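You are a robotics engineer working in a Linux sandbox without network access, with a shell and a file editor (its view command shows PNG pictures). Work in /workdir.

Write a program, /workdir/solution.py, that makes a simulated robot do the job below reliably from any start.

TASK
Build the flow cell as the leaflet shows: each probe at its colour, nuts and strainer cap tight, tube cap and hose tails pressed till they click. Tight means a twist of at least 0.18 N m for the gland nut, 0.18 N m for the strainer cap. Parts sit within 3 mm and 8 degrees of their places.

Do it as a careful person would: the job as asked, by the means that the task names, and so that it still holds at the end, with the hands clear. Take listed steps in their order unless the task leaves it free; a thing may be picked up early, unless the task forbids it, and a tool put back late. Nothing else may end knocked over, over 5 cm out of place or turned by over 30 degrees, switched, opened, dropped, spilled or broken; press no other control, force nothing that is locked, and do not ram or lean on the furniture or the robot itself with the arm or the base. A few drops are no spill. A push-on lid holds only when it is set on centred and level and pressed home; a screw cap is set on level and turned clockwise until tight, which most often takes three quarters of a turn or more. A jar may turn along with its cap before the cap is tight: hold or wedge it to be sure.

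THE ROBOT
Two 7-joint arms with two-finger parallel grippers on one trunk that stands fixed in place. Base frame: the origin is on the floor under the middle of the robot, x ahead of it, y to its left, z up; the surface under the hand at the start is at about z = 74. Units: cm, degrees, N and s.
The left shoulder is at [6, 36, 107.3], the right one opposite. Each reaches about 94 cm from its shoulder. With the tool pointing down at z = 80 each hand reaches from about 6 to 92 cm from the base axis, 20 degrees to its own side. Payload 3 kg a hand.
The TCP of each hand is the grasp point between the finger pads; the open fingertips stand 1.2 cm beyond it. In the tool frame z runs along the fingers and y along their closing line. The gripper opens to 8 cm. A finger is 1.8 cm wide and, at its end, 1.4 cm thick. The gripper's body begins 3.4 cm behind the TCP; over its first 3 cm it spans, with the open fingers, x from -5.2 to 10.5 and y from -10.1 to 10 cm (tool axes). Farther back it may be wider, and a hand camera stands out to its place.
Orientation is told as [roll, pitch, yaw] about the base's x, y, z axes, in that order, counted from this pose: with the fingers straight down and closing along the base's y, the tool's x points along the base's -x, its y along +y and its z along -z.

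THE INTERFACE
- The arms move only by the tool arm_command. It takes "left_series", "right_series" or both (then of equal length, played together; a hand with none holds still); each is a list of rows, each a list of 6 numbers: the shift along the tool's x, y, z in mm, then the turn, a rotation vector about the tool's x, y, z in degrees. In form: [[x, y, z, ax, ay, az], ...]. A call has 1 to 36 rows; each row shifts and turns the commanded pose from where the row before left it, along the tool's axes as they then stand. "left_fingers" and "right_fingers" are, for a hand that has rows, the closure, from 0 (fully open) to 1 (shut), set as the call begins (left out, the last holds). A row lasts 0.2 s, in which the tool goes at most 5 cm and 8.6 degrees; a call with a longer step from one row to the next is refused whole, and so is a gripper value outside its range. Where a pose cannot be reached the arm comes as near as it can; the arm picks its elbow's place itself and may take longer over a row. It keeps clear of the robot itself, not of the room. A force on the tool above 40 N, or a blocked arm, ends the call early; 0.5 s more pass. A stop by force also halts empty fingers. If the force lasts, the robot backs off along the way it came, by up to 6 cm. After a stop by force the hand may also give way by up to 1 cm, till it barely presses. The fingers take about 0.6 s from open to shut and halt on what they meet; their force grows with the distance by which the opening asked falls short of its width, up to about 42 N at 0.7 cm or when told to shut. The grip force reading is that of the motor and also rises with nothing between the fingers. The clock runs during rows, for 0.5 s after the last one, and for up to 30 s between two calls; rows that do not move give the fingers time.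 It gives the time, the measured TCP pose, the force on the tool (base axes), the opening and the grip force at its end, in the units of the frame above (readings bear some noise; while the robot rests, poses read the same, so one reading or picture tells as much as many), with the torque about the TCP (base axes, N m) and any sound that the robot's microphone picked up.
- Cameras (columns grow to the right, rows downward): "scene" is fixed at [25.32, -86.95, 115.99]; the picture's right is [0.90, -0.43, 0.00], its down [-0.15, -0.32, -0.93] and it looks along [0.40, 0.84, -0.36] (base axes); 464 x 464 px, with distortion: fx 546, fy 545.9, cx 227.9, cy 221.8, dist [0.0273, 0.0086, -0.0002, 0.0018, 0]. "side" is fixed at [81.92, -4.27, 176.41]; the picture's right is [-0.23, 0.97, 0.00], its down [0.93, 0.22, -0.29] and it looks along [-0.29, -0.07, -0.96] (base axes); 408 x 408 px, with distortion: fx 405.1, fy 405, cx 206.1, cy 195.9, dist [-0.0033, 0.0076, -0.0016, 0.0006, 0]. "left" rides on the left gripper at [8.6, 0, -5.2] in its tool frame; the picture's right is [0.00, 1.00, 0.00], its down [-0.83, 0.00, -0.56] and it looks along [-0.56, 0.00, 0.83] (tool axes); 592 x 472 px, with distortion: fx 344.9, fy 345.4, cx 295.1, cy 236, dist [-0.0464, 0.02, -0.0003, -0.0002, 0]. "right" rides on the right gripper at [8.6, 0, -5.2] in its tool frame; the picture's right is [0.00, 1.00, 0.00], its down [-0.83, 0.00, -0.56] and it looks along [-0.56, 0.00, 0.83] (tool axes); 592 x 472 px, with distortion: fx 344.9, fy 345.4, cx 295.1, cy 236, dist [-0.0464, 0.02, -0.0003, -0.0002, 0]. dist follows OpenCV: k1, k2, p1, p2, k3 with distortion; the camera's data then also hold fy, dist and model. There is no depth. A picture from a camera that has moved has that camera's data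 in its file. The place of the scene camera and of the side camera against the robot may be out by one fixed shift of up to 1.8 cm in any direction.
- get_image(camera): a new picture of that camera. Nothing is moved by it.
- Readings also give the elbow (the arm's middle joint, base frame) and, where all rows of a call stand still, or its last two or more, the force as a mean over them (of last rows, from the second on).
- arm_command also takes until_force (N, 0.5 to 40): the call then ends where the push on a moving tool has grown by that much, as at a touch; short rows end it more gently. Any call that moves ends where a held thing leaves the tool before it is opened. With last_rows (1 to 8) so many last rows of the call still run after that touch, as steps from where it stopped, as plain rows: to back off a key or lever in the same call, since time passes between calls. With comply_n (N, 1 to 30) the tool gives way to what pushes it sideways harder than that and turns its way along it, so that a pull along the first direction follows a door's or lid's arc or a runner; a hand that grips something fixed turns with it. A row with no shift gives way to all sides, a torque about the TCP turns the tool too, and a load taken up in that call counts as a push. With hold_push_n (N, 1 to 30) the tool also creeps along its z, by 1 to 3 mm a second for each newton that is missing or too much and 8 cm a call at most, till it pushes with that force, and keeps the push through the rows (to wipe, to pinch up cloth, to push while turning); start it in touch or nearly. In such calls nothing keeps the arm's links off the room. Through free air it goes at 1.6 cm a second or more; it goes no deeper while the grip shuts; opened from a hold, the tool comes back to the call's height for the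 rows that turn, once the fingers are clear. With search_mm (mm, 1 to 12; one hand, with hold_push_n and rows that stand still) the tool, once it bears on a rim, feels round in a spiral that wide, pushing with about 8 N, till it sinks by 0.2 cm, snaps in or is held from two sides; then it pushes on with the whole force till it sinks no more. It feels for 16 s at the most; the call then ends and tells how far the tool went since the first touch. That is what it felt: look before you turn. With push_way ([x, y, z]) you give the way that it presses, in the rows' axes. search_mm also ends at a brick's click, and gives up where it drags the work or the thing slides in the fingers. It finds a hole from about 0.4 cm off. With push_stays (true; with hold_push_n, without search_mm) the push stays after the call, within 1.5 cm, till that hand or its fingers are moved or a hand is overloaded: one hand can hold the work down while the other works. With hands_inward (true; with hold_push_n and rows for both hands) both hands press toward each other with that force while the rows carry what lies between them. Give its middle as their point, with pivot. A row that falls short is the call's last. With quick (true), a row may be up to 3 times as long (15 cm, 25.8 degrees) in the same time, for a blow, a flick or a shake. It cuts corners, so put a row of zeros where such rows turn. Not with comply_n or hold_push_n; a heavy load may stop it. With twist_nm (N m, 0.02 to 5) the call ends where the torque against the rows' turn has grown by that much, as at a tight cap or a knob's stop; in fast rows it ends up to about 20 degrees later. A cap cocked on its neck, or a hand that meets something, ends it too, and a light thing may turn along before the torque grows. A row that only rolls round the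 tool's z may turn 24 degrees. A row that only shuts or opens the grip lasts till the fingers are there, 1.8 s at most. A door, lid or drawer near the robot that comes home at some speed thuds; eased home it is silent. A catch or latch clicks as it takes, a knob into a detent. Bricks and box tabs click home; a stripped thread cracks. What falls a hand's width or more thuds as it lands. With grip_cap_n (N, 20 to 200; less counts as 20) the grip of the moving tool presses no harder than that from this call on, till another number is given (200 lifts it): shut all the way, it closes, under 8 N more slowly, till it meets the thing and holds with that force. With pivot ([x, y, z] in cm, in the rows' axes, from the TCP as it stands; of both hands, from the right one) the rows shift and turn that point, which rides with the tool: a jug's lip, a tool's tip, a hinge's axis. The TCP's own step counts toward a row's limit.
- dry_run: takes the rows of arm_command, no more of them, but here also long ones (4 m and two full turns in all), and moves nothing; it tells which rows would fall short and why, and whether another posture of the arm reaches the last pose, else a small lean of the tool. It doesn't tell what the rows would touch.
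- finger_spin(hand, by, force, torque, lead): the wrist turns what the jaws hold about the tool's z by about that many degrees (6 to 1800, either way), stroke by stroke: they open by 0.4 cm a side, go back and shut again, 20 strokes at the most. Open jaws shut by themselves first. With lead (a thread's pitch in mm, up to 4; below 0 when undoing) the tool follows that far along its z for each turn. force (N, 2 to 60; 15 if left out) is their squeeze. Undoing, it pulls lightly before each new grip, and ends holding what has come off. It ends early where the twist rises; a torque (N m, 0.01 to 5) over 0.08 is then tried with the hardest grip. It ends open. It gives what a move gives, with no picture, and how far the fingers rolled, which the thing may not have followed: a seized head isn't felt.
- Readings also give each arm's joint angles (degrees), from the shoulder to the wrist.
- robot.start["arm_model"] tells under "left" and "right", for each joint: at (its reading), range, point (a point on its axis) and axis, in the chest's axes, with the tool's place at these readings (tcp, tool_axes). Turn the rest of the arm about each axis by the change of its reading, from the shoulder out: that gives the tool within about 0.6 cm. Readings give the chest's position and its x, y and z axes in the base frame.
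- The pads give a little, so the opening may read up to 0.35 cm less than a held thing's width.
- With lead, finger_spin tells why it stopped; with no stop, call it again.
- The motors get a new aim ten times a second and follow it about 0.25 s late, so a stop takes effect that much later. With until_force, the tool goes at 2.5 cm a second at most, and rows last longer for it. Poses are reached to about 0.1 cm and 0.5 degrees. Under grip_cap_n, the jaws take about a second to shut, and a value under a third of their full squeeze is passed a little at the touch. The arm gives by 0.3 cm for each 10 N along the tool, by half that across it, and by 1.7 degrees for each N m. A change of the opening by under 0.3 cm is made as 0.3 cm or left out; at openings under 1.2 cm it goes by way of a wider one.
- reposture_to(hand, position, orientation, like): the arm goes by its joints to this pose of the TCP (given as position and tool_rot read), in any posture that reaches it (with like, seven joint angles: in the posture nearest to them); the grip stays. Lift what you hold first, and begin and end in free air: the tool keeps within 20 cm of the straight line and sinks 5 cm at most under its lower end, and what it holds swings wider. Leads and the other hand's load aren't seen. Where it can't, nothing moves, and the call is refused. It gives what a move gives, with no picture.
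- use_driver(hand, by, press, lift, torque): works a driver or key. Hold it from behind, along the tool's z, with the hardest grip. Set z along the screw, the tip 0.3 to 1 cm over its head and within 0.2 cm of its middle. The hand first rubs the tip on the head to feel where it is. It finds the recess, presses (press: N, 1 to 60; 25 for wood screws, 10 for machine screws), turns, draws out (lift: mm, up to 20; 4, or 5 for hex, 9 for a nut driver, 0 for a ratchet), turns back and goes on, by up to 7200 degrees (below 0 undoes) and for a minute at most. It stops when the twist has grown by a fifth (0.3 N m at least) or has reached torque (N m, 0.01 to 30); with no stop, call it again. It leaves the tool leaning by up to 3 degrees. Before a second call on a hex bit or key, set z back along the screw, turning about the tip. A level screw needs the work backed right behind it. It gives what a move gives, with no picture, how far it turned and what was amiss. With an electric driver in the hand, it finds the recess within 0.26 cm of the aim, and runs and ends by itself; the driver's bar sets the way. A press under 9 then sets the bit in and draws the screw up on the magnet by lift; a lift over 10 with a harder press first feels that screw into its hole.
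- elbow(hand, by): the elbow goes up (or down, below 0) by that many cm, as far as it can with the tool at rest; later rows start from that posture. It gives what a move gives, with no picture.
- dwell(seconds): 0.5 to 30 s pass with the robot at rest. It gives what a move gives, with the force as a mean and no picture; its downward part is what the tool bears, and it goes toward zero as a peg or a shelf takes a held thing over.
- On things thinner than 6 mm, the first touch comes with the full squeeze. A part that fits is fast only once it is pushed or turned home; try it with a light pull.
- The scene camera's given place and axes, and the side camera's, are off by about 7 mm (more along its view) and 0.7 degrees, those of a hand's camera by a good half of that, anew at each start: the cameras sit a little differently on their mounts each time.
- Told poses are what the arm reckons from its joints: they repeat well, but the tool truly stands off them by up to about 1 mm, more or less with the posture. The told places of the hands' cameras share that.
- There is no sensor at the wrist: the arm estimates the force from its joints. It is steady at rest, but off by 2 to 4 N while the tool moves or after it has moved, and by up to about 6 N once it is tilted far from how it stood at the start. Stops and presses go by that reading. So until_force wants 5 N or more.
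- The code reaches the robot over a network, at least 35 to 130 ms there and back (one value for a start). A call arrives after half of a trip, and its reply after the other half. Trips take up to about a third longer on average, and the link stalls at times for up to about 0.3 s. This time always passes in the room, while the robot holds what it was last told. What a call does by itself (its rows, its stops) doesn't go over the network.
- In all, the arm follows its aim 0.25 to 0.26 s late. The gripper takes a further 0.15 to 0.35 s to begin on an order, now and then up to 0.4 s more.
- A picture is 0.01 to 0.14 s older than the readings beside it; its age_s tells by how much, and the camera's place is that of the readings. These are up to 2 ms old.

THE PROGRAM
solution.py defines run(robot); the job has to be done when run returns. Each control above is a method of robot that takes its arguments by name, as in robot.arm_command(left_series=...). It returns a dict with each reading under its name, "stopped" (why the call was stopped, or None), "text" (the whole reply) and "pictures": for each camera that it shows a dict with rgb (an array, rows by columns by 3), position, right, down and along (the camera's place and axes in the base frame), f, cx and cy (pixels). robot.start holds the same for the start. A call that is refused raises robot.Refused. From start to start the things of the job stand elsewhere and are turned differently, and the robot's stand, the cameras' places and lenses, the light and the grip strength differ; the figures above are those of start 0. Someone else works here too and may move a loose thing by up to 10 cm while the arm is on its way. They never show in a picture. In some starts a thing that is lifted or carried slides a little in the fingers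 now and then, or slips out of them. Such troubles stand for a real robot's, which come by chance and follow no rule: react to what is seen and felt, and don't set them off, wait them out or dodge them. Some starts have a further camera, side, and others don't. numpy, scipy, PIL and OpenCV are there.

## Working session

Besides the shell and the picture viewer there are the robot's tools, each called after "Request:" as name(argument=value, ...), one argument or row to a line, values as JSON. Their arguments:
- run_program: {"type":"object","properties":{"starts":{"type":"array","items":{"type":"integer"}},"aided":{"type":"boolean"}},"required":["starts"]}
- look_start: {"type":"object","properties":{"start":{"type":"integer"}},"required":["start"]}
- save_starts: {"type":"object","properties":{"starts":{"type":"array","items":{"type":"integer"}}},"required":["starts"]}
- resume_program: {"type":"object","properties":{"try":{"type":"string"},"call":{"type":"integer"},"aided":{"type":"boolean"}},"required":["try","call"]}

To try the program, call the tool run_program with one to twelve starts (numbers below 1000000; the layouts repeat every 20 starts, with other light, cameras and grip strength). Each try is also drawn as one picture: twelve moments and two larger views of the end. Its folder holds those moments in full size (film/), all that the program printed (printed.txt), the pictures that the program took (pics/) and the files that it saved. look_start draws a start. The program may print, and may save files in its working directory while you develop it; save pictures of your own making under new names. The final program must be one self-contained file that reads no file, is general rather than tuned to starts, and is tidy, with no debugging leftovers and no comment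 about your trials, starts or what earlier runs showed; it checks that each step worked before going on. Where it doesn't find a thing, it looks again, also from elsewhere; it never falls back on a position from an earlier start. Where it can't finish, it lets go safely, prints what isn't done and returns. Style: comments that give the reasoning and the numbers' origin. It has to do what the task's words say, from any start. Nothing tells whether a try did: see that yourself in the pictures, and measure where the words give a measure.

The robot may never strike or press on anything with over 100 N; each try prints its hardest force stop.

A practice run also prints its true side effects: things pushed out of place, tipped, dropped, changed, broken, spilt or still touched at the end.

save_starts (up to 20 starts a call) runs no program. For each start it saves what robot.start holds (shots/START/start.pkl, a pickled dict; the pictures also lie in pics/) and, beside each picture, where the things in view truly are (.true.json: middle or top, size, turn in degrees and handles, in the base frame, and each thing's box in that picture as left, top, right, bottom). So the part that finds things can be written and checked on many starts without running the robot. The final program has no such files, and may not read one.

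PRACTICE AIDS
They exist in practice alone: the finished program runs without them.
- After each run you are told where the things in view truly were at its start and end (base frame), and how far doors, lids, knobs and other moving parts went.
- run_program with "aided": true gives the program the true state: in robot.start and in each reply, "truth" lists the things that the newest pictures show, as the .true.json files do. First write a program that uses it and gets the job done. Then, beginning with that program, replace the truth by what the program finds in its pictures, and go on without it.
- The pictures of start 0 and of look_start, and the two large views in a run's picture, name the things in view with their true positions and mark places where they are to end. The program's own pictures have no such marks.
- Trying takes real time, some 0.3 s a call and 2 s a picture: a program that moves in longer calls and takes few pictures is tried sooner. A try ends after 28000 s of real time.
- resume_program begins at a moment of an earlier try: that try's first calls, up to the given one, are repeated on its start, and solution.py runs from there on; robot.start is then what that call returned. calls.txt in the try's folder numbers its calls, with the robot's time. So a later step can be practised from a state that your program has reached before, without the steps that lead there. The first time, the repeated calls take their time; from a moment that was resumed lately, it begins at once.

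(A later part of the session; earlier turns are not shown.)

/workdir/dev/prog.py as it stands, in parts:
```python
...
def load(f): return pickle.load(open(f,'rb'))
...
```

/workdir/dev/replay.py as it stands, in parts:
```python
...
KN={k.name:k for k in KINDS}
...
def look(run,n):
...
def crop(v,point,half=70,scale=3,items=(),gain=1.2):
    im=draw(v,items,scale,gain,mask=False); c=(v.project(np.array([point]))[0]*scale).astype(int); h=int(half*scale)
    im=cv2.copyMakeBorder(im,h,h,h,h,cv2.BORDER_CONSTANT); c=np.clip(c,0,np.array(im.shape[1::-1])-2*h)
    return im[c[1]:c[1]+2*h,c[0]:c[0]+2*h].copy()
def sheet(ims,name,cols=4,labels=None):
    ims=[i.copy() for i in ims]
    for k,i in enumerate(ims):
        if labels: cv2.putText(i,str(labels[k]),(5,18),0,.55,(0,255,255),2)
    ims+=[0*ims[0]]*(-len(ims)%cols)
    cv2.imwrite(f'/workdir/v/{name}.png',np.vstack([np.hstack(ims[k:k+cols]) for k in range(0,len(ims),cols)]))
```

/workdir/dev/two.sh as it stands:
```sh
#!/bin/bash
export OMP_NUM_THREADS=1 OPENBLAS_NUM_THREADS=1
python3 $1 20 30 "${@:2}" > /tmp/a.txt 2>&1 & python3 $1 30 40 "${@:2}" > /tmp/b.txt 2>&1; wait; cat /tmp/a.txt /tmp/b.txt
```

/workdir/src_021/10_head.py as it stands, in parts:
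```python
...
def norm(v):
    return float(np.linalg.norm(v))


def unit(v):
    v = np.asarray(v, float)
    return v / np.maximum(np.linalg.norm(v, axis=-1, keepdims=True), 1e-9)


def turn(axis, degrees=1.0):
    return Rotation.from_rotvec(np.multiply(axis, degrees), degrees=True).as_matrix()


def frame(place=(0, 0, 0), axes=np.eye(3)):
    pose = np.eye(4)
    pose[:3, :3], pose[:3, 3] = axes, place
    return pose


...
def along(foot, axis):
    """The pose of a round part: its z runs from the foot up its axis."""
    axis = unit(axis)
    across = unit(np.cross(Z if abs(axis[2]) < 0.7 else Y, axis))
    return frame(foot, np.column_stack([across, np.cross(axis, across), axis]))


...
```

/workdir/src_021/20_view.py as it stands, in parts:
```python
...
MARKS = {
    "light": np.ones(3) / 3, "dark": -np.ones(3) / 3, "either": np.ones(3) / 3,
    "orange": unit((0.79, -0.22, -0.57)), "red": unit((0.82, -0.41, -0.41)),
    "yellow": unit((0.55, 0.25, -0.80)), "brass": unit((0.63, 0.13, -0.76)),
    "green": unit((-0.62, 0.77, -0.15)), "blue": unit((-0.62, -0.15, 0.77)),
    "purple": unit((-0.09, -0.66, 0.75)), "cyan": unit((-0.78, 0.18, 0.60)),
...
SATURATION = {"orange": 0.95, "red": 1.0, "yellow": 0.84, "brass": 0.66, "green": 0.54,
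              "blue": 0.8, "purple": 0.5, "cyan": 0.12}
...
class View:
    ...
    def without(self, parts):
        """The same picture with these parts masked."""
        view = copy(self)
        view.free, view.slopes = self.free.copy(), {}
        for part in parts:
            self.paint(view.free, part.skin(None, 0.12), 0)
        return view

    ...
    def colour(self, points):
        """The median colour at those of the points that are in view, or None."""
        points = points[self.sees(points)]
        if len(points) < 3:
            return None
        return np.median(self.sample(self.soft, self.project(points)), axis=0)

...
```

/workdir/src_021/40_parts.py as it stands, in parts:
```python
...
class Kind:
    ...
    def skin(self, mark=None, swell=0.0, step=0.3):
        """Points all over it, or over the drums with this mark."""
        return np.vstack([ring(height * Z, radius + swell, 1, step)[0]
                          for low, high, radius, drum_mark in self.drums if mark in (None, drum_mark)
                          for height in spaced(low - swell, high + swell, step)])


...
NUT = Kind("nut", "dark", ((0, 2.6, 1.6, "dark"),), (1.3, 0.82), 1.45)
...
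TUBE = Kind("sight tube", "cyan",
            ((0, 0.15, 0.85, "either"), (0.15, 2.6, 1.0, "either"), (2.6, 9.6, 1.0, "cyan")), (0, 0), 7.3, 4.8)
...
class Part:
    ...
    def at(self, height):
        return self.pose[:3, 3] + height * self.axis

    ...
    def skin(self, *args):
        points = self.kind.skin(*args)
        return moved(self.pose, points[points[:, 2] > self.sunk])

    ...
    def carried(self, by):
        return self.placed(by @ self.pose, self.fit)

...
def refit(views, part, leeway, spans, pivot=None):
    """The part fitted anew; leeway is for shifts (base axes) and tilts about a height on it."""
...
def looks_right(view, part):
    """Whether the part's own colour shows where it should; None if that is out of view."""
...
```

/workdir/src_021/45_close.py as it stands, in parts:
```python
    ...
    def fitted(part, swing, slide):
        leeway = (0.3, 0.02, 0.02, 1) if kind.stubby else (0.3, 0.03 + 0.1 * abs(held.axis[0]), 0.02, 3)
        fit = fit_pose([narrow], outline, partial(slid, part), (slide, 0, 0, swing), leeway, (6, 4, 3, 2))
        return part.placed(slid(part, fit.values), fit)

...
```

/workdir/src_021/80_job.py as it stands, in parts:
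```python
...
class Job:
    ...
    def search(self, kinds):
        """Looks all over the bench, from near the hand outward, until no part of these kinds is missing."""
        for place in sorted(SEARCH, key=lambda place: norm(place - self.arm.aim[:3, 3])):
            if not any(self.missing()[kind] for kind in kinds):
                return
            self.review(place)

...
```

```bash
cd /workdir; cat src/40_parts.py
```

```text
# ------------------------------------------------------------------- parts

@dataclass(frozen=True)
class Kind:
    """A round part. Heights count from its foot, which is the end that goes in first."""
    name: str
    mark: str
    drums: tuple          # (from, to, radius, mark) of each cylinder that it is made of
    bores: tuple          # radii of the openings in its foot and its top
    tips: float           # how far down it the fingertips may go, so that it can still be seated
    across: float = 0.0   # where it is held crosswise, so that the other hand can take its top
    alike: bool = False   # whether its ends are alike

    @property
    def length(self):
        return max(drum[1] for drum in self.drums)

    @property
    def radius(self):
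        return max(drum[2] for drum in self.drums)

    @property
    def stubby(self):
        """Stubby parts stand safely on either end."""
        return self.length < 3.5 * self.radius

    @property
    def vivid(self):
        """Whether it has a strong colour; the sight tube is only tinged."""
        return SATURATION.get(self.mark, 0) > 0.3

    def outline(self, eye):
        """Its silhouette, and the opening that faces the eye."""
        groups = {}
        for low, high, radius, mark in self.drums:
            pieces = [ring(height * Z, radius, 1, 0.2) for height in (low, high)]
            aside = np.degrees(np.arccos(min(1, radius / max(norm(eye[:2]), 1e-6))))
            for out in (turn(Z, bearing(eye) + aside)[:, 0], turn(Z, bearing(eye) - aside)[:, 0]):
                pieces.append(straight(radius * out + low * Z, radius * out + high * Z, -out, 0.2))
            groups.setdefault(mark, []).extend(pieces)
        outline = []
        for mark, pieces in groups.items():
            points, tangents, inward = joined(pieces)
            normals = edge_normals(eye, points, tangents, inward)
            # On the silhouette, the mark is seen just to one side of the point and not to the other.
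            own = np.array([drum[3] == mark for drum in self.drums] + [False])
            sides = [own[self.first_drum(eye, points + k * 0.03 * normals)] for k in (1, -1)]
            keep = sides[0] != sides[1]
            if mark:
                outline.append((mark, points[keep], (normals * np.where(sides[0], 1, -1)[:, None])[keep]))
        for height, bore, out in zip((0, self.length), self.bores, (-Z, Z)):
            if bore and angle_between(eye - height * Z, out) < 72:
                points, tangents, brighter = ring(height * Z, bore, -1, 0.2)
                outline.append(("light", points, edge_normals(eye, points, tangents, brighter)))
        return outline

    def first_drum(self, eye, points):
        """Which drum the sight line through each point meets first; -1 for none."""
        entries = np.array([drum_entry(eye, points, *drum[:3]) for drum in self.drums])
        return np.where(np.isfinite(entries.min(0)), entries.argmin(0), -1)

    @lru_cache(None)
    def skin(self, mark=None, swell=0.0, step=0.3):
        """Points all over it, or over the drums with this mark."""
        return np.vstack([ring(height * Z, radius + swell, 1, step)[0]
                          for low, high, radius, drum_mark in self.drums if mark in (None, drum_mark)
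                          for height in spaced(low - swell, high + swell, step)])


def probe(colour):
    """A black shaft with a steel band, then a flange and a body in its colour, then a steel plug."""
    shaft = (0, 0.2, 0.42, "dark"), (0.2, 0.45, 0.6, "dark"), (0.45, 0.95, 0.6, ""), (0.95, 4.3, 0.6, "dark")
    head = (4.3, 4.55, 1.0, colour), (4.55, 8.2, 0.75, colour), (8.2, 8.9, 0.5, "")
    return Kind(colour + " probe", colour, shaft + head, (0, 0), 5.8, 3.0)


SEAL = Kind("seal", "orange", ((0, 1.6, 0.85, "orange"),), (0.66, 0.66), 0.77, alike=True)
PROBES = {colour: probe(colour) for colour in ("blue", "yellow", "red")}
NUT = Kind("nut", "dark", ((0, 2.6, 1.6, "dark"),), (1.3, 0.82), 1.45)
SCREEN = Kind("screen", "either", ((0, 5.4, 0.9, "either"),), (0.73, 0.73), 4.0, 2.3, alike=True)
CAP = Kind("strainer cap", "green", ((0, 3.07, 1.7, "green"), (3.07, 3.2, 1.57, "green")), (1.42, 0), 2.1)
TUBE = Kind("sight tube", "cyan",
            ((0, 0.15, 0.85, "either"), (0.15, 2.6, 1.0, "either"), (2.6, 9.6, 1.0, "cyan")), (0, 0), 7.3, 4.8)
FLOAT = Kind("float", "purple", ((0, 1.8, 0.45, "purple"), (0.12, 1.68, 0.55, "purple")), (0, 0), 0.85, alike=True)
LID = Kind("tube cap", "light", ((0, 1.38, 1.35, "light"), (1.38, 1.5, 1.23, "light")), (1.03, 0), 0.35)
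TAIL = Kind("hose tail", "brass",
            ((0, 1.15, 0.5, "brass"), (1.15, 2.3, 0.9, "brass"), (2.3, 4.4, 0.45, "brass")), (0, 0), 2.6, 1.45)
# A lying screen's own edges are faint; what shows is a bright ridge that fades toward them.
RIDGE = Kind("ridge", "light", ((0, 5.4, 0.55, "light"),), (0, 0), 0)
DELICATE = (SEAL, SCREEN, FLOAT)     # gripped with the least force
KINDS = (*PROBES.values(), SEAL, CAP, FLOAT, TAIL, TUBE, NUT, LID, SCREEN)


@dataclass(eq=False)
class Part:
    kind: Kind
    pose: np.ndarray
    fit: Fit = None
    sunk: float = -1.0    # below this height on it, it is hidden inside a port

    @property
    def axis(self):
        return self.pose[:3, 2]

    def at(self, height):
        return self.pose[:3, 3] + height * self.axis

    @property
    def middle(self):
        return self.at(self.kind.length / 2)

    @property
    def upright(self):
        return self.axis[2] > 0.97

    @property
    def lying(self):
        """Or leaning by over 14 degrees."""
        return abs(self.axis[2]) < 0.97

    def coincides(self, other):
        """Two parts cannot be this close, so they are two sightings of one thing."""
        return norm(self.middle - other.middle) < 0.7 * (self.kind.radius + other.kind.radius)

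    def skin(self, *args):
        points = self.kind.skin(*args)
        return moved(self.pose, points[points[:, 2] > self.sunk])

    def outline(self, eye):
        return [(mark, points[points[:, 2] > self.sunk], normals[points[:, 2] > self.sunk])
                for mark, points, normals in self.kind.outline(eye)]

    def placed(self, pose, fit=None):
        return Part(self.kind, pose, fit, self.sunk)

    def carried(self, by):
        return self.placed(by @ self.pose, self.fit)

    def turned(self, axes):
        return self.carried(frame(self.middle, axes) @ frame(-self.middle))

    def reversed(self):
        return self.placed(along(self.at(self.kind.length), -self.axis), self.fit)


def refit(views, part, leeway, spans, pivot=None):
    """The part fitted anew; leeway is for shifts (base axes) and tilts about a height on it."""
    pivot = part.kind.length / 2 if pivot is None else pivot
    level = along(part.at(pivot), part.axis)

    def pose_of(v):
        return shifted(level, v[:3]) @ frame(axes=turn((v[3], v[4], 0))) @ frame(-pivot * Z)

    fit = fit_pose(views, part.outline, pose_of, np.zeros(5), leeway, spans)
    return part.placed(pose_of(fit.values), fit)


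def overlap(views, part):
    """How well a coloured part's silhouette and the patch of its colour agree, from 0 to 1.

    Edges alone can be matched by a wrong pose. Colour that lies over 0.6 cm outside is not
    counted, as it may be a neighbour's; nor is a margin of one pixel, nor an opening.
    """
    kind, agreeing, wrong = part.kind, 0, 0
    if not kind.vivid:
        return 1.0
    for view in views:
        inner, outer, ignored = (np.zeros_like(view.free) for _ in range(3))
        for low, high, radius, mark in kind.drums:
            if high > part.sunk:
                ends = [max(low, part.sunk), high]
                view.paint(inner if mark == kind.mark else ignored, moved(part.pose, rims(ends, radius)), 1)
                view.paint(outer, moved(part.pose, rims(np.add(ends, (-0.6, 0.6)), radius + 0.6)), 1)
        for height, bore, out in zip((0, kind.length), kind.bores, (-1, 1)):
            if bore and (view.eye - part.at(height)) @ part.axis * out > 0:
                view.paint(ignored, moved(part.pose, rims([height], bore)), 1)
        ignored |= cv2.morphologyEx(inner, cv2.MORPH_GRADIENT, np.ones((3, 3), np.uint8))
        tint = view.tinted(kind.mark) * (outer > ignored)
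        agreeing += np.sum(tint[inner > 0] > 0)
        wrong += np.sum(tint[inner > 0] < 0) + np.sum(tint[inner == 0] > 0)
    return agreeing / max(agreeing + wrong, 1)


def merit(views, part):
    """What speaks for a fitted pose. The glints on a hose tail make false edges, so its colour counts too."""
    return part.fit.evidence - (2 * part.fit.seen * (1 - overlap(views, part)) if part.kind is TAIL else 0)


def plainest(views, parts):
    """The first of these fitted poses, unless a later one is clearly better."""
    best = parts[0]
    for other in parts[1:]:
        if merit(views, other) > merit(views, best) + 0.1 * best.fit.seen:
            best = other
    return best


def looks_right(view, part):
    """Whether the part's own colour shows where it should; None if that is out of view."""
    kind = part.kind
    own, around = part.skin(kind.mark, -0.2), [ring(part.middle, kind.radius + 1.5, 1)[0]]
    low, high = (0, 0.75) if kind is NUT else (1.05, 9)
    # The screen is as grey as the bench: upright it shows a black bore, lying a bright ridge.
    if kind is SCREEN and part.lying:
        own = np.array([part.at(height) for height in spaced(0.8, 4.6, 0.2)])
        aside = 0.85 * unit(np.cross(part.axis, part.middle - view.eye))
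        around, low = [own + aside, own - aside], 1.12
    elif kind is SCREEN:
        own, low, high = ring(part.middle + kind.length / 2 * Z, 0.35, 1)[0], 0, 0.55
    own, *around = (view.colour(points) for points in (own, *around))
    if own is None or any(colour is None for colour in around):
        return None
    tint = own / (own.mean() + 3) - own.mean() / (own.mean() + 3)
    if kind.mark in SATURATION:
        nearest = max(SATURATION, key=lambda mark: MARKS[mark] @ tint)
        return nearest == kind.mark and 0.5 < norm(tint) / SATURATION[kind.mark] < 2
    return (norm(tint) < (0.09 if low else 0.25)
            and all(low < own.mean() / colour.mean() < high for colour in around))


def plausible(views, part):
    votes = {view: vote for view in views if (vote := looks_right(view, part)) is not None}
    right = [view for view in votes if votes[view]]
    return part.fit.share > 0.42 and len(right) >= max(1, len(votes) / 2) and overlap(right, part) > 0.5


def best_shift(views, part, shifts, blur):
    """The best edge agreement of a loose part at any of these shifts, and the part there."""
    scores = sweep(views, part.outline, part.pose, shifts, blur)
    if part.kind is SCREEN and part.lying:
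        scores += sweep(views, RIDGE.outline, part.pose, shifts, blur)
    return scores.max(), part.carried(frame(shifts[scores.argmax()]))


def propped(views, part):
    """The part tilted and shifted step by step, for as long as its edges then agree better."""
    shifts, step, score = grid(*[spaced(-0.6, 0.6, 0.2)] * 3), min(15, 70 / part.kind.length), -np.inf
    for _ in range(8):
        ways = (0 * Z, *(way * part.pose[:3, k] for k in (0, 1) for way in (step, -step)))
        better, nudged = max((best_shift(views, part.turned(turn(way)), shifts, 0.2) for way in ways), key=first)
        if better <= score:
            break
        score, part = better, nudged
    return max((refit(views, way, (0.3, 0.3, 0.3, 9, 9), (5, 3, 2)) for way in (part, part.reversed())),
               key=partial(merit, views))


def rest_axes(kind):
    """The ways in which a part can rest: upright, upside down, or lying in any direction."""
    headings = np.arange(0, 180 if kind.alike and kind.stubby else 360, 20 if kind.stubby else 10)
    return np.array([Z, *[-Z] * (kind.stubby and not kind.alike), *(turn(Z, h)[:, 0] for h in headings)])


def best_rest(views, kind, floor_at, middle_for, axes):
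    """The resting pose that best explains the pictures; middle_for(axis) says where to try."""
    shifts = grid(spaced(-1.5, 1.5, 0.15), spaced(-1.5, 1.5, 0.15), [0])
    scores, tried = zip(*(best_shift(views, Part(kind, along(middle_for(axis) - kind.length / 2 * axis, axis)),
                                     shifts, 0.11) for axis in axes))
    # Lying poses that differ by over 40 degrees are tried, and the best also end for end.
    scores = np.where(abs(axes[:, 2]) < 0.5, scores, -np.inf)
    opposed = np.where(axes @ axes[scores.argmax()] < -0.7, scores, -np.inf)
    lying = peaks(scores, axes, 3, 0.7) + peaks(opposed, axes, 1, 1)
    fitted = []
    for part in (part for k, part in enumerate(tried) if k in lying or not part.lying):
        for _ in range(2):
            lowest = part.middle[2] - (kind.radius if part.lying else kind.length / 2)
            part = Part(kind, raised(part.pose, floor_at(part.middle) - lowest))
            leeway = (0.3, 0.3, 0.25, 2 if kind.stubby else 9, 9) if part.lying else (0.3, 0.3, 0.1, 1, 1)
            part = refit(views, part, leeway, (5, 3, 2))
        fitted.append(part)
    fitted.sort(key=partial(merit, views), reverse=True)
    found = [part for part in fitted if plausible(views, part)][:1]
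    # A poor match may mean that it leans on something; it takes two pictures to tell that.
    if len(views) > 1 and len(axes) > 1 and not (found and found[0].fit.share > 0.6):
        leaning = (propped(views, part) for part in fitted[:3]
                   if part.fit.share > 0.2 and any(looks_right(view, part) for view in views))
        found += [part for part in leaning if part.fit.share > 0.5 and plausible(views, part)
                  and TABLE - 0.3 < part.skin()[:, 2].min() < max(map(floor_at, part.skin()[::9])) + 1.5]
    return plainest(views, found) if found else None


def telltales(view, kind):
    """Masks of what could belong to such a part, each with the height on it of the patch's middle."""
    scale = view.scale
    smooth = cv2.GaussianBlur(view.rgb, (0, 0), 2.2 if kind is TUBE else 1.1)
    light = smooth.mean(2)

    def opened(image, width):
        disc = cv2.getStructuringElement(cv2.MORPH_ELLIPSE, (max(2, int(width * scale)),) * 2)
        return cv2.morphologyEx(np.float32(image), cv2.MORPH_OPEN, disc)

    if kind.mark in SATURATION:
        amount = smooth @ MARKS[kind.mark]
        mask = ((amount > 0.5 * SATURATION[kind.mark] * (light + 6))
                & (amount > 0.96 * np.linalg.norm(smooth - light[..., None], axis=2)))
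        heights = [height for drum in kind.drums if drum[3] == kind.mark for height in drum[:2]]
        return [(opened(mask, 0.6 if kind is TUBE else 0.2), (min(heights) + max(heights)) / 2)]
    # Grey parts are told by their contrast to the median over some 10 cm round them.
    small = np.clip(cv2.resize(light, None, fx=0.25, fy=0.25), 0, 255).astype(np.uint8)
    ground = cv2.resize(cv2.medianBlur(small, int(scale * 1.3) * 2 + 1), view.size)
    if kind is SCREEN:
        ridges, half = np.uint8(opened(light > 1.2 * opened(light, 1.8), 0.4)), int(1.7 * scale)
        offsets = grid(*[range(-half, half + 1)] * 2).reshape(2 * half + 1, -1, 2)
        lines = [np.uint8((abs(offsets @ turn(Z, heading)[0, :2]) < 0.6) & (np.linalg.norm(offsets, axis=2) <= half))
                 for heading in range(0, 180, 8)]
        straight_ridges = np.max([cv2.morphologyEx(ridges, cv2.MORPH_OPEN, line) for line in lines], axis=0)
        return [(opened(light < 0.5 * ground, 0.5), kind.length), (straight_ridges, kind.length / 2)]
    mask = opened(light < 0.7 * ground, 1.5) if kind is NUT else opened(light > 1.1 * ground, 1.0)
    return [(mask, kind.length / 2)]


def patch_middles(view, mask):
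    _, _, stats, middles = cv2.connectedComponentsWithStats(np.uint8(mask))
    areas = stats[1:, cv2.CC_STAT_AREA] / view.scale ** 2
    return [middles[1 + k] for k in np.argsort(-areas) if 0.25 < areas[k] < 60]


def showing(views, place):
    """The three nearest views of a place; from beyond 50 cm the parts are too small."""
    near = [view for view in views if view.sees(place[None])[0] and norm(view.eye - place) < 50]
    return sorted(near, key=lambda view: norm(view.eye - place))[:3]


def find_parts(views, wanted, bench, known=(), on_block=False):
    """Loose parts other than the known ones; wanted tells how many of each kind there can be."""
    areas = {view: bench.open_area(view, on_block) for view in views}
    found = []

    def explain(part):
        for view, area in areas.items():
            view.paint(area, part.skin(None, 0.15), 0)

    def rest_under(view, pixel, kind, height):
        def middle_for(axis, level):
            above = {1: height, -1: kind.length - height}.get(round(axis[2]), kind.radius)
            floor = level or bench.floor_at(view.at_height(pixel, TABLE + 0.3 + above))
            return view.at_height(pixel, floor + above) + (kind.length / 2 - height) * axis

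        # On the block, the line of sight may meet any of its levels.
        levels = [level for level in BLOCK_LEVELS if on_block and any(
            abs(bench.floor_at(middle_for(axis, level)) - level) < 0.3 for axis in (X, -X, Y, -Y, Z))]
        near = showing(views, middle_for(Z, None)) or [view]
        # Only an upright screen shows its bore, and in a single picture much else looks like one that lies.
        axes = rest_axes(kind)[:1 if kind is SCREEN and (len(near) < 2 or height == kind.length) else None]
        rests = (best_rest(near, kind, bench.floor_at, partial(middle_for, level=level), axes)
                 for level in (None, *levels))
        # With no colour to go by, it takes more edges than fit by chance; a screen has few to show.
        least = 0 if kind.vivid else 7 if kind is SCREEN else 22
        return max((part for part in rests if part and part.fit.evidence > least),
                   key=partial(merit, near), default=None)

    for part in known:
        explain(part)
    for kind in (kind for kind in KINDS if wanted.get(kind)):
        candidates = []
        masks = [(view, *telltale) for view in views for telltale in telltales(view, kind)]
        for view, mask, height in sorted(masks, key=lambda entry: -entry[2]):
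            if sum(part.fit.share > 0.6 and part.upright for part in candidates) >= wanted[kind]:
                break
            tried = []
            # Patches are taken anew after each find, so that touching parts come apart.
            while fresh := [pixel for pixel in patch_middles(view, mask * areas[view])
                            if all(norm(pixel - old) > 6 for old in tried)
                            and bench.covers(view.at_height(pixel, TABLE + 1))]:
                tried.append(fresh[0])
                if part := rest_under(view, fresh[0], kind, height):
                    candidates.append(part)
                    explain(part)
        kept = []
        for part in sorted(candidates, key=lambda part: -part.fit.evidence):
            if not any(map(part.coincides, (*known, *found, *kept))):
                kept.append(part)
        found += kept[:wanted[kind]]
    return found
```

```bash
cd /workdir; cat > dev/t67.py <<'E'
from replay import *
run='021_start226'; T=Part(TUBE,frame((73.1,-27,74.5)))
ims=[];lab=[]
for n in (18,21,407,410,413,415,417,419,421,423,517,519):
    try: v=look(run,n)
    except Exception as e: print(n,e); continue
    p=refit([v],T,(0.3,0.3,0.05,1,1),(6,4,3,2))
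    own=v.colour(p.skin('cyan',-0.2)); 
    tint=own/(own.mean()+3)-own.mean()/(own.mean()+3) if own is not None else None
    print(n,p.at(0).round(2),f'sh{p.fit.share:.2f}',looks_right(v,p),own, None if tint is None else (tint.round(3),round(norm(tint)/.12,2),max(SATURATION,key=lambda m:MARKS[m]@tint), round(MARKS['cyan']@unit(tint),2)))
    ims.append(crop(v,T.middle,95,1.6,[p])); lab.append(n)
sheet(ims,'tube',4,lab)
E
ls runs/021_start226/look05* | head; python3 dev/t67.py
```

```text
runs/021_start226/look0500.pk
runs/021_start226/look0502.pk
runs/021_start226/look0504.pk
runs/021_start226/look0506.pk
runs/021_start226/look0508.pk
runs/021_start226/look0510.pk
runs/021_start226/look0512.pk
runs/021_start226/look0514.pk
runs/021_start226/look0517.pk
runs/021_start226/look0519.pk
18 [ 72.95 -27.03  74.5 ] sh0.55 True [61.97 71.02 73.91] (array([-0.1 ,  0.03,  0.07], dtype=float32), 1.02, 'cyan', np.float64(1.0))Traceback (most recent call last):
  File "/workdir/dev/t67.py", line 11, in <module>
    ims.append(crop(v,T.middle,95,1.6,[p])); lab.append(n)
               ~~~~^^^^^^^^^^^^^^^^^^^^^^^
  File "/workdir/dev/replay.py", line 25, in crop
    im=draw(v,items,scale,gain,mask=False); c=(v.project(np.array([point]))[0]*scale).astype(int); h=int(half*scale)
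  File "/workdir/dev/prog.py", line 20, in draw
    for outline,pose,*c in items:
        ^^^^^^^^^^^^^^^
TypeError: cannot unpack non-iterable Part object
```

```bash
cd /workdir; sed -i 's/crop(v,T.middle,95,1.6,\[p\])/crop(v,T.middle,110,1.4,[(p.outline,p.pose)],1.6)/' dev/t67.py; python3 dev/t67.py
```

```text
18 [ 72.95 -27.03  74.5 ] sh0.55 True [61.97 71.02 73.91] (array([-0.1 ,  0.03,  0.07], dtype=float32), 1.02, 'cyan', np.float64(1.0))
21 [ 73.54 -26.95  74.51] sh0.48 True [61.59 69.21 72.15] (array([-0.09,  0.02,  0.06], dtype=float32), 0.91, 'cyan', np.float64(1.0))
407 [ 73.04 -26.95  74.49] sh0.34 True [62.78 67.72 71.1 ] (array([-0.06,  0.01,  0.06], dtype=float32), 0.7, 'cyan', np.float64(0.99))
410 [ 73.07 -26.95  74.49] sh0.48 True [60.84 68.43 70.64] (array([-0.08,  0.03,  0.06], dtype=float32), 0.87, 'cyan', np.float64(1.0))
413 [ 73.03 -26.96  74.5 ] sh0.45 True [62.6  68.47 72.28] (array([-0.07,  0.01,  0.06], dtype=float32), 0.81, 'cyan', np.float64(1.0))
415 [ 73.02 -27.01  74.5 ] sh0.51 True [66.32 72.72 76.07] (array([-0.07,  0.01,  0.06], dtype=float32), 0.78, 'cyan', np.float64(1.0))
417 [ 73.05 -26.94  74.5 ] sh0.44 True [63.2  69.48 72.92] (array([-0.08,  0.01,  0.06], dtype=float32), 0.81, 'cyan', np.float64(1.0))
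419 [ 73.09 -26.99  74.5 ] sh0.45 True [59.19 65.81 68.71] (array([-0.08,  0.02,  0.06], dtype=float32), 0.85, 'cyan', np.float64(1.0))
421 [ 73.07 -27.02  74.5 ] sh0.46 True [63.85 70.74 73.9 ] (array([-0.08,  0.02,  0.06], dtype=float32), 0.84, 'cyan', np.float64(1.0))
423 [ 73.03 -26.91  74.5 ] sh0.34 True [62.71 67.99 72.16] (array([-0.07,  0.  ,  0.06], dtype=float32), 0.79, 'cyan', np.float64(0.99))
517 [ 72.74 -27.09  74.49] sh0.34 None None None
519 [ 73.1 -27.   74.5] sh0.00 None None None
```

View /workdir/v/tube.png

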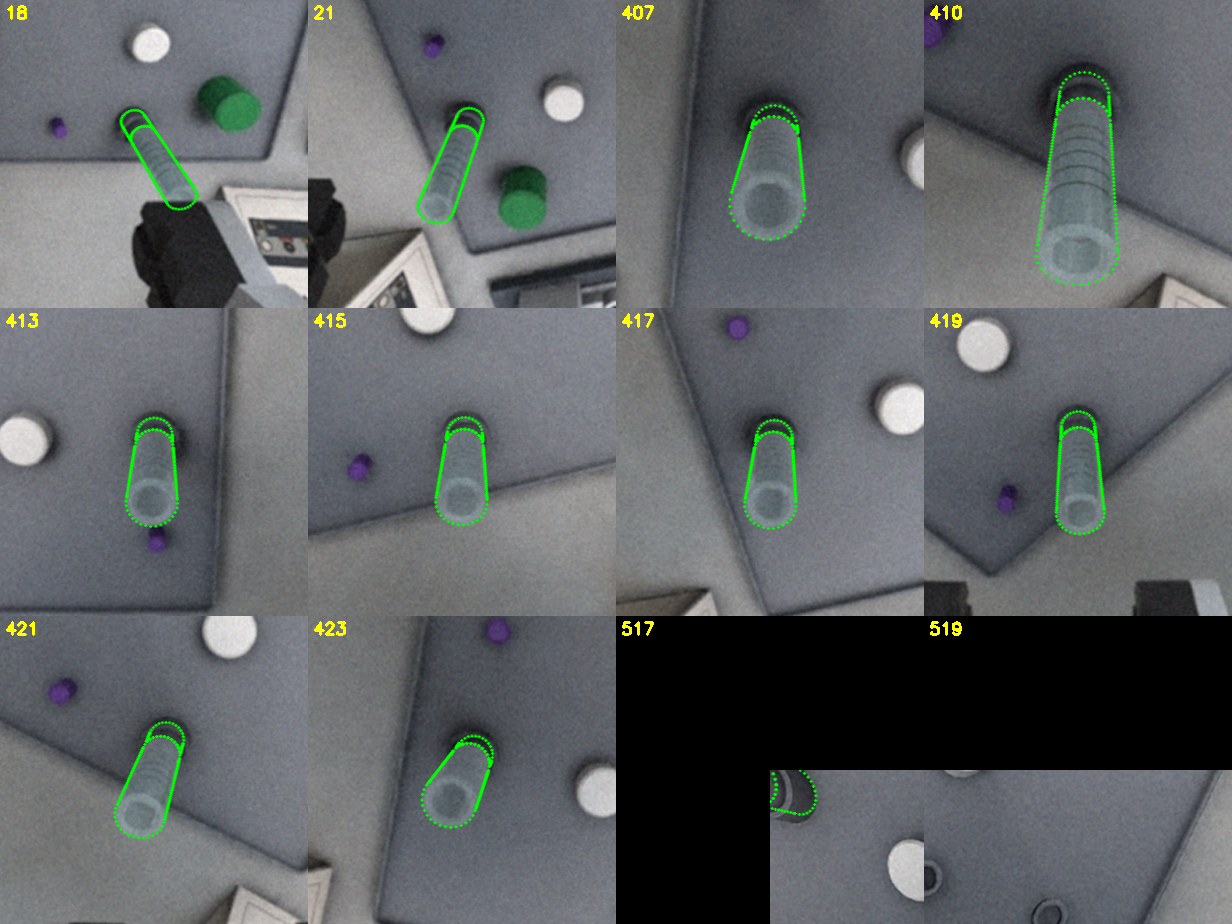

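```bash
cd /workdir; cat > dev/t68.py <<'E'
import re,glob,collections,numpy as np
D=collections.defaultdict(list)
for f in sorted(glob.glob('/workdir/runs/01[458]_*/log.txt')+glob.glob('/workdir/runs/021_*/log.txt')):
    run=f.split('/')[-2]
    for l in open(f):
        m=re.search(r'= (relocate|refit_held|find_in_port|find_parts) (.*)',l)
        if m:
            for name,sh in re.findall(r'<([a-z ]+) \[[^>]*? sh([\d.]+)>',m[2]):
                D[m[1],name.split()[-1] if 'probe' in name else name].append((float(sh),run[-3:]))
        m=re.search(r'= (refit_block|calibrate|find_tray|find_leaflet) .*sh([\d.]+)',l)
        if m: D[m[1],''].append((float(m[2]),run[-3:]))
for k in sorted(D):
    v=sorted(D[k]); a=np.array([x[0] for x in v])
    print(f'{k[0]:13s}{k[1]:13s} n{len(a):5d} med {np.median(a):.2f} p10 {np.percentile(a,10):.2f} ',' '.join(f'{s:.2f}@{r}' for s,r in v[:6]))
E
python3 dev/t68.py
```

```text
calibrate                  n  266 med 0.89 p10 0.81  0.05@117 0.22@117 0.73@207 0.73@207 0.73@220 0.73@220
find_in_port float         n   31 med 0.88 p10 0.75  0.50@204 0.53@224 0.74@116 0.75@214 0.80@205 0.82@221
find_in_port hose tail     n    2 med 0.73 p10 0.69  0.68@120 0.77@232
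find_in_port nut           n  187 med 0.75 p10 0.54  0.42@116 0.45@101 0.45@116 0.46@106 0.46@116 0.49@110
find_in_port probe         n   95 med 0.84 p10 0.76  0.70@205 0.73@138 0.74@116 0.74@120 0.74@221 0.75@209
find_in_port screen        n   31 med 0.80 p10 0.70  0.70@111 0.70@138 0.70@220 0.70@239 0.71@139 0.74@108
find_in_port seal          n   98 med 0.81 p10 0.73  0.59@138 0.61@226 0.64@138 0.67@138 0.70@232 0.70@232
find_in_port sight tube    n   31 med 0.65 p10 0.52  0.45@226 0.47@139 0.51@202 0.52@120 0.53@122 0.53@204
find_in_port strainer cap  n   62 med 0.85 p10 0.80  0.72@116 0.78@239 0.79@116 0.79@122 0.79@220 0.79@232
find_leaflet               n   72 med 0.77 p10 0.49  0.40@207 0.43@122 0.44@209 0.45@106 0.45@112 0.45@205
find_parts   float         n   33 med 0.84 p10 0.78  0.68@224 0.73@122 0.75@114 0.78@108 0.78@116 0.79@202
find_parts   hose tail     n   71 med 0.77 p10 0.69  0.45@133 0.60@226 0.61@138 0.65@139 0.65@224 0.67@224
find_parts   nut           n  101 med 0.84 p10 0.77  0.50@122 0.51@133 0.69@116 0.71@116 0.73@116 0.74@209
find_parts   probe         n  107 med 0.62 p10 0.59  0.54@111 0.55@223 0.56@137 0.56@232 0.57@138 0.58@116
find_parts   screen        n   32 med 0.69 p10 0.63  0.58@209 0.62@133 0.62@223 0.63@139 0.63@220 0.65@111
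find_parts   seal          n  104 med 0.85 p10 0.79  0.64@116 0.71@138 0.73@111 0.73@138 0.75@239 0.76@139
find_parts   sight tube    n   33 med 0.67 p10 0.59  0.47@226 0.54@204 0.58@101 0.59@122 0.59@205 0.59@209
find_parts   strainer cap  n   32 med 0.90 p10 0.80  0.79@139 0.80@114 0.80@116 0.80@205 0.83@122 0.83@209
find_parts   tube cap      n   34 med 0.84 p10 0.79  0.76@205 0.77@224 0.79@139 0.79@226 0.80@116 0.80@122
find_tray                  n   70 med 0.67 p10 0.56  0.50@204 0.53@138 0.54@106 0.54@137 0.54@214 0.55@115
refit_block                n 1770 med 0.86 p10 0.75  0.44@114 0.49@214 0.50@138 0.55@138 0.55@214 0.55@214
refit_held   float         n   97 med 0.69 p10 0.63  0.58@110 0.58@116 0.58@133 0.59@232 0.59@239 0.61@108
refit_held   hose tail     n  323 med 0.75 p10 0.62  0.35@139 0.36@233 0.39@239 0.39@239 0.40@139 0.44@139
refit_held   nut           n  300 med 0.77 p10 0.67  0.41@116 0.41@116 0.44@116 0.52@116 0.53@116 0.53@116
refit_held   probe         n  320 med 0.79 p10 0.70  0.61@110 0.62@120 0.64@221 0.65@101 0.65@101 0.65@110
refit_held   screen        n  104 med 0.69 p10 0.61  0.47@137 0.50@224 0.53@138 0.56@111 0.56@233 0.58@221
refit_held   seal          n  312 med 0.60 p10 0.54  0.35@138 0.45@116 0.46@139 0.48@138 0.48@138 0.48@204
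refit_held   sight tube    n  101 med 0.64 p10 0.52  0.39@226 0.39@226 0.43@226 0.45@139 0.46@139 0.50@202
refit_held   strainer cap  n  104 med 0.75 p10 0.62  0.49@239 0.53@239 0.55@111 0.55@239 0.56@112 0.56@139
refit_held   tube cap      n   99 med 0.76 p10 0.57  0.44@239 0.46@233 0.47@233 0.49@139 0.51@106 0.51@138
relocate     float         n   43 med 0.87 p10 0.81  0.74@116 0.75@116 0.79@204 0.80@122 0.81@116 0.82@239
relocate     hose tail     n  119 med 0.79 p10 0.73  0.48@202 0.59@226 0.66@226 0.68@207 0.70@106 0.70@110
relocate     nut           n  175 med 0.76 p10 0.64  0.43@116 0.44@133 0.54@116 0.55@116 0.59@122 0.59@204
relocate     probe         n  144 med 0.57 p10 0.54  0.52@108 0.52@120 0.52@221 0.52@223 0.53@137 0.53@138
relocate     screen        n   34 med 0.71 p10 0.65  0.62@133 0.63@110 0.64@112 0.64@233 0.66@135 0.66@139
relocate     seal          n  113 med 0.81 p10 0.75  0.66@204 0.69@138 0.72@122 0.72@223 0.73@116 0.73@204
relocate     sight tube    n   33 med 0.70 p10 0.55  0.43@204 0.49@226 0.50@204 0.55@204 0.56@139 0.56@205
relocate     strainer cap  n   33 med 0.88 p10 0.86  0.80@239 0.82@116 0.83@226 0.86@101 0.86@112 0.87@108
relocate     tube cap      n   41 med 0.92 p10 0.84  0.70@226 0.80@204 0.81@226 0.83@226 0.84@204 0.84@226
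```

```bash
cd /workdir; cat > dev/t69.py <<'E'
"""collect (view crop data) for the tube: pickles run, look, pose"""
from replay import *
import re
out=[]
for f in sorted(glob.glob('/workdir/runs/01[458]_*/log.txt')+glob.glob('/workdir/runs/021_*/log.txt')):
    run=f.split('/')[-2]; looks=[]
    for l in open(f):
        n=int(l[:4])
        if '  look ' in l: looks.append(n)
        m=re.search(r'= (relocate|refit_held|find_in_port) <(sight tube|nut) \[([^\]]*)\] ax\[([^\]]*)\] sh([\d.]+)>',l)
        if m: out.append((run,n,m[1],m[2],np.array(m[3].split(),float),np.array(m[4].split(),float),float(m[5])))
import pickle; pickle.dump(out,open('/tmp/tubes.pk','wb')); print(len(out))
low=sorted([o for o in out if o[3]=='nut'],key=lambda o:o[6])[:12]
ims=[];lab=[]
for run,n,how,name,foot,ax,sh in low:
    v=look(run,n); p=Part(NUT,along(foot,ax))
    if how=='refit_held': p=p.carried(v.tool)
    ims.append(crop(v,p.middle,75,2,[(p.outline,p.pose)],1.3)); lab.append(f'{run[-3:]} {n} {how[:7]} {sh}')
sheet(ims,'nut',4,lab)
E
python3 dev/t69.py
```

```text
827
```

View /workdir/v/nut.png

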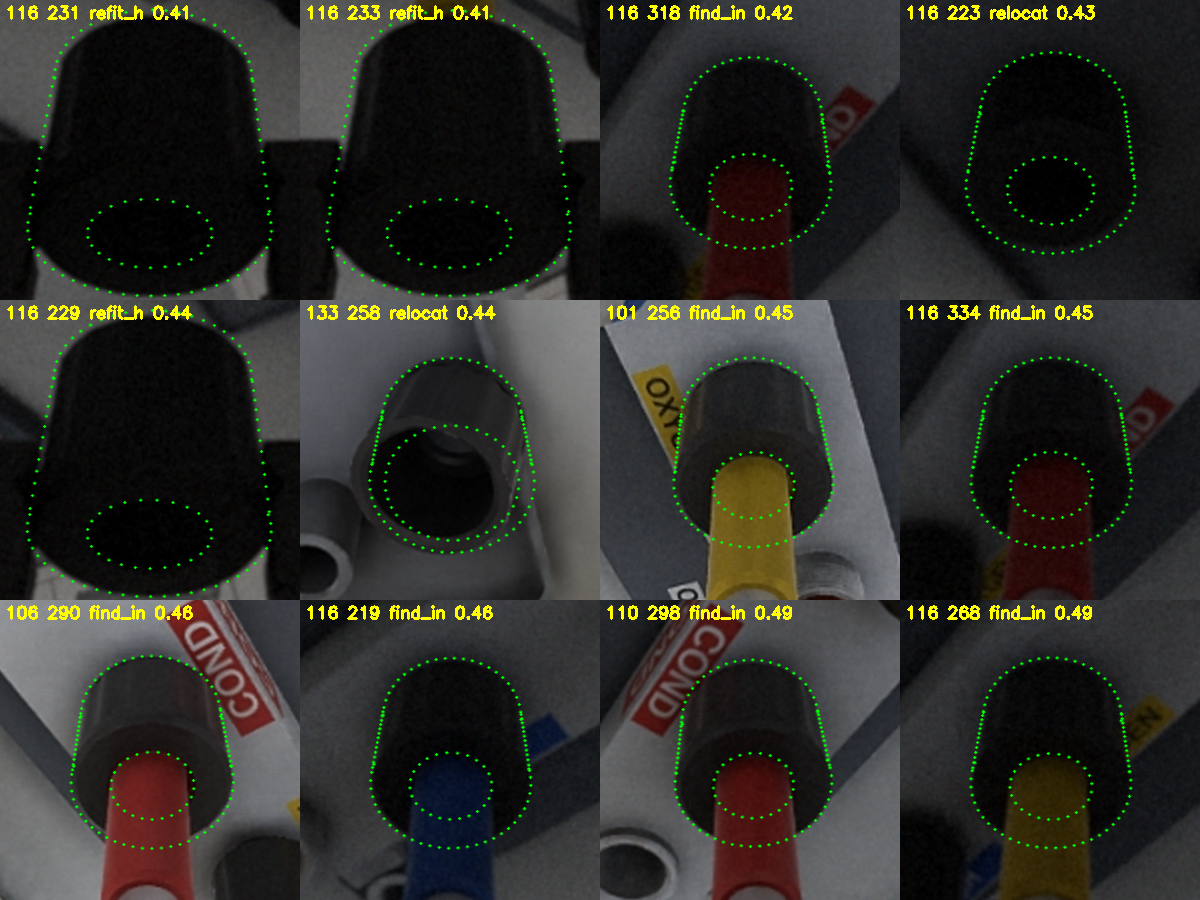

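```bash
cd /workdir; cat > dev/t70.py <<'E'
from replay import *
import pickle
D=pickle.load(open('/tmp/tubes.pk','rb')); half=int(sys.argv[1])==30
D=[d for d in D if (d[3]=='nut')==half and d[2]!='refit_held']
if half: D=[d for d in D if d[0][-3:] in ('116','226','204','122','139','220','239','205')]
rng=np.random.default_rng(0); R={}
for run,n,how,name,foot,ax,sh in D:
    v=look(run,n); k=KN[name]; p=Part(k,along(foot,ax),None,3.05 if how=='find_in_port' and k is TUBE else -1)
    if k is NUT and how=='find_in_port':
        v=v.without([replace(q,sunk=5.0) for q in v.bench.fitted.values() if 'probe' in q.kind.name])
    nulls=[p.carried(frame(turn(Z,a)[:,0]*3.3)) for a in rng.uniform(0,360,3)]
    for sg in (0.7,1.1,1.5,2.0):
        v.soft=cv2.GaussianBlur(v.rgb,(0,0),sg); v.grain=np.diff(v.soft[::7],axis=1).reshape(-1,3)
        f=lambda p:refit([v],p,(0.3,0.3,0.05,1,1),(6,4,3,2))
        q=f(p); R.setdefault(sg,[]).append((q.fit.share,max(f(x).fit.share for x in nulls),norm((q.middle-p.middle)[:2]),int(run[-3:]),np.median(v.light)))
for sg,r in R.items():
    r=np.array(r); o=np.argsort(r[:,0])[:6]
    print(name,sg,len(r),'true p0/10/50',np.percentile(r[:,0],(0,10,50)).round(2),'null 50/90/100',np.percentile(r[:,1],(50,90,100)).round(2),'shift 50/90',np.percentile(r[:,2],(50,90)).round(3),[(round(r[i,0],2),int(r[i,3]),int(r[i,4])) for i in o].__repr__().replace('np.float64',''))
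E
time dev/two.sh dev/t70.py
```

```text
sight tube 0.7 64 true p0/10/50 [0.46 0.53 0.68] null 50/90/100 [0.15 0.24 0.31] shift 50/90 [0.03 0.06] [((0.46), 226, 74), ((0.48), 204, 89), ((0.49), 226, 66), ((0.51), 202, 65), ((0.52), 139, 81), ((0.52), 122, 67)]
sight tube 1.1 64 true p0/10/50 [0.45 0.54 0.7 ] null 50/90/100 [0.11 0.21 0.29] shift 50/90 [0.03 0.06] [((0.45), 226, 74), ((0.48), 204, 89), ((0.52), 122, 67), ((0.53), 205, 100), ((0.54), 139, 81), ((0.54), 202, 65)]
sight tube 1.5 64 true p0/10/50 [0.43 0.53 0.69] null 50/90/100 [0.09 0.19 0.25] shift 50/90 [0.03 0.06] [((0.43), 226, 74), ((0.47), 204, 89), ((0.49), 122, 67), ((0.5), 139, 81), ((0.51), 205, 100), ((0.53), 202, 65)]
sight tube 2.0 64 true p0/10/50 [0.42 0.51 0.64] null 50/90/100 [0.07 0.19 0.25] shift 50/90 [0.03 0.05] [((0.42), 226, 74), ((0.46), 139, 81), ((0.46), 205, 100), ((0.47), 204, 89), ((0.47), 122, 67), ((0.5), 137, 72)]
nut 0.7 99 true p0/10/50 [0.   0.63 0.78] null 50/90/100 [0.14 0.2  0.29] shift 50/90 [0.03 0.07] [((0.0), 204, 99), ((0.0), 204, 93), ((0.0), 204, 101), ((0.44), 116, 29), ((0.56), 116, 44), ((0.57), 116, 33)]
nut 1.1 99 true p0/10/50 [0.   0.63 0.76] null 50/90/100 [0.11 0.17 0.27] shift 50/90 [0.03 0.07] [((0.0), 204, 99), ((0.0), 204, 93), ((0.0), 204, 101), ((0.45), 116, 29), ((0.54), 204, 87), ((0.55), 226, 65)]
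nut 1.5 99 true p0/10/50 [0.   0.63 0.74] null 50/90/100 [0.1  0.16 0.26] shift 50/90 [0.03 0.07] [((0.0), 204, 99), ((0.0), 204, 93), ((0.0), 204, 101), ((0.46), 116, 29), ((0.5), 226, 65), ((0.52), 204, 87)]
nut 2.0 99 true p0/10/50 [0.   0.59 0.71] null 50/90/100 [0.08 0.15 0.26] shift 50/90 [0.03 0.06] [((0.0), 204, 99), ((0.0), 204, 93), ((0.0), 204, 101), ((0.47), 226, 65), ((0.47), 116, 29), ((0.48), 139, 77)]
real	0m19.723s
user	0m34.761s
sys	0m0.361s
```

```bash
cd /workdir; cat > dev/t71.py <<'E'
from replay import *
import pickle
D=pickle.load(open('/tmp/tubes.pk','rb')); half=int(sys.argv[1])==30
D=[d for d in D if d[3]!='nut' and (d[2]=='refit_held')==half]
if not half: D+=[('021_start226',n,'relocate','sight tube',np.array([73.05,-26.96,74.5]),Z,0) for n in (407,410,413,415,417,419,421,423)]
rng=np.random.default_rng(0); R={}; C=MARKS['cyan'].copy(); tints=[]
for run,n,how,name,foot,ax,sh in D:
    v=look(run,n); k=KN[name]; p=Part(k,along(foot,ax),None,3.05 if how=='find_in_port' and k is TUBE else -1)
    if half: p=p.carried(v.tool)
    nulls=[p.carried(frame(turn(Z,a)[:,0]*3.3)) for a in rng.uniform(0,360,3)]
    for a in (0,15,30,45,60):
        MARKS['cyan']=turn(unit((1,1,1)),-a)@C
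        f=lambda p:refit([v],p,(0.3,0.3,0.05,1,1),(6,4,3,2))
        q=f(p); R.setdefault((a,how),[]).append((q.fit.share,max(f(x).fit.share for x in nulls),norm((q.middle-p.middle)[:2]),int(run[-3:]),n))
for sg,r in sorted(R.items(),key=lambda e:e[0][::-1]):
    r=np.array(r); o=np.argsort(r[:,0])[:4]
    print(sg,(turn(unit((1,1,1)),-sg[0])@C).round(2),len(r),'true p0/10/50',np.percentile(r[:,0],(0,10,50)).round(2),'null 50/90/100',np.percentile(r[:,1],(50,90,100)).round(2),'shift 50/90',np.percentile(r[:,2],(50,90)).round(3),[f'{r[i,0]:.2f}@{r[i,3]:.0f}' for i in o])
E
time dev/two.sh dev/t71.py
```

```text
(0, 'find_in_port') [-0.78  0.18  0.6 ] 31 true p0/10/50 [0.46 0.52 0.66] null 50/90/100 [0.16 0.24 0.3 ] shift 50/90 [0.04 0.07] ['0.46@226', '0.51@202', '0.52@139', '0.52@122']
(15, 'find_in_port') [-0.82  0.38  0.44] 31 true p0/10/50 [0.46 0.52 0.68] null 50/90/100 [0.16 0.23 0.29] shift 50/90 [0.04 0.07] ['0.46@226', '0.52@233', '0.52@139', '0.52@122']
(30, 'find_in_port') [-0.8   0.55  0.24] 31 true p0/10/50 [0.44 0.51 0.67] null 50/90/100 [0.16 0.24 0.27] shift 50/90 [0.04 0.07] ['0.44@226', '0.49@122', '0.50@205', '0.51@139']
(45, 'find_in_port') [-0.72  0.69  0.03] 31 true p0/10/50 [0.4  0.47 0.61] null 50/90/100 [0.16 0.23 0.25] shift 50/90 [0.04 0.07] ['0.40@226', '0.46@122', '0.46@205', '0.47@233']
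(60, 'find_in_port') [-0.6   0.78 -0.18] 31 true p0/10/50 [0.35 0.39 0.53] null 50/90/100 [0.15 0.23 0.27] shift 50/90 [0.03 0.06] ['0.35@226', '0.38@122', '0.39@116', '0.39@233']
(0, 'relocate') [-0.78  0.18  0.6 ] 41 true p0/10/50 [0.34 0.45 0.68] null 50/90/100 [0.13 0.26 0.31] shift 50/90 [0.02 0.04] ['0.34@226', '0.34@226', '0.44@226', '0.44@226']
(15, 'relocate') [-0.82  0.38  0.44] 41 true p0/10/50 [0.35 0.48 0.69] null 50/90/100 [0.14 0.22 0.32] shift 50/90 [0.02 0.03] ['0.35@226', '0.37@226', '0.45@226', '0.47@226']
(30, 'relocate') [-0.8   0.55  0.24] 41 true p0/10/50 [0.37 0.47 0.67] null 50/90/100 [0.14 0.21 0.32] shift 50/90 [0.02 0.03] ['0.37@226', '0.39@226', '0.45@226', '0.46@226']
(45, 'relocate') [-0.72  0.69  0.03] 41 true p0/10/50 [0.38 0.44 0.63] null 50/90/100 [0.13 0.21 0.32] shift 50/90 [0.02 0.04] ['0.38@226', '0.40@226', '0.43@226', '0.43@226']
(60, 'relocate') [-0.6   0.78 -0.18] 41 true p0/10/50 [0.36 0.41 0.55] null 50/90/100 [0.13 0.2  0.3 ] shift 50/90 [0.02 0.04] ['0.36@226', '0.37@226', '0.38@226', '0.40@226']
(0, 'refit_held') [-0.78  0.18  0.6 ] 101 true p0/10/50 [0.38 0.54 0.64] null 50/90/100 [0.16 0.3  0.4 ] shift 50/90 [0.01 0.04] ['0.38@226', '0.39@226', '0.45@226', '0.49@139']
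(15, 'refit_held') [-0.82  0.38  0.44] 101 true p0/10/50 [0.39 0.55 0.64] null 50/90/100 [0.15 0.32 0.41] shift 50/90 [0.01 0.04] ['0.39@226', '0.41@226', '0.44@226', '0.49@139']
(30, 'refit_held') [-0.8   0.55  0.24] 101 true p0/10/50 [0.4  0.55 0.64] null 50/90/100 [0.15 0.29 0.38] shift 50/90 [0.01 0.04] ['0.40@226', '0.41@226', '0.43@226', '0.47@139']
(45, 'refit_held') [-0.72  0.69  0.03] 101 true p0/10/50 [0.38 0.52 0.61] null 50/90/100 [0.15 0.29 0.37] shift 50/90 [0.01 0.04] ['0.38@226', '0.40@226', '0.42@226', '0.46@139']
(60, 'refit_held') [-0.6   0.78 -0.18] 101 true p0/10/50 [0.37 0.47 0.55] null 50/90/100 [0.15 0.26 0.35] shift 50/90 [0.01 0.03] ['0.37@226', '0.38@226', '0.39@226', '0.44@233']
real	0m27.182s
user	0m44.489s
sys	0m0.242s
```

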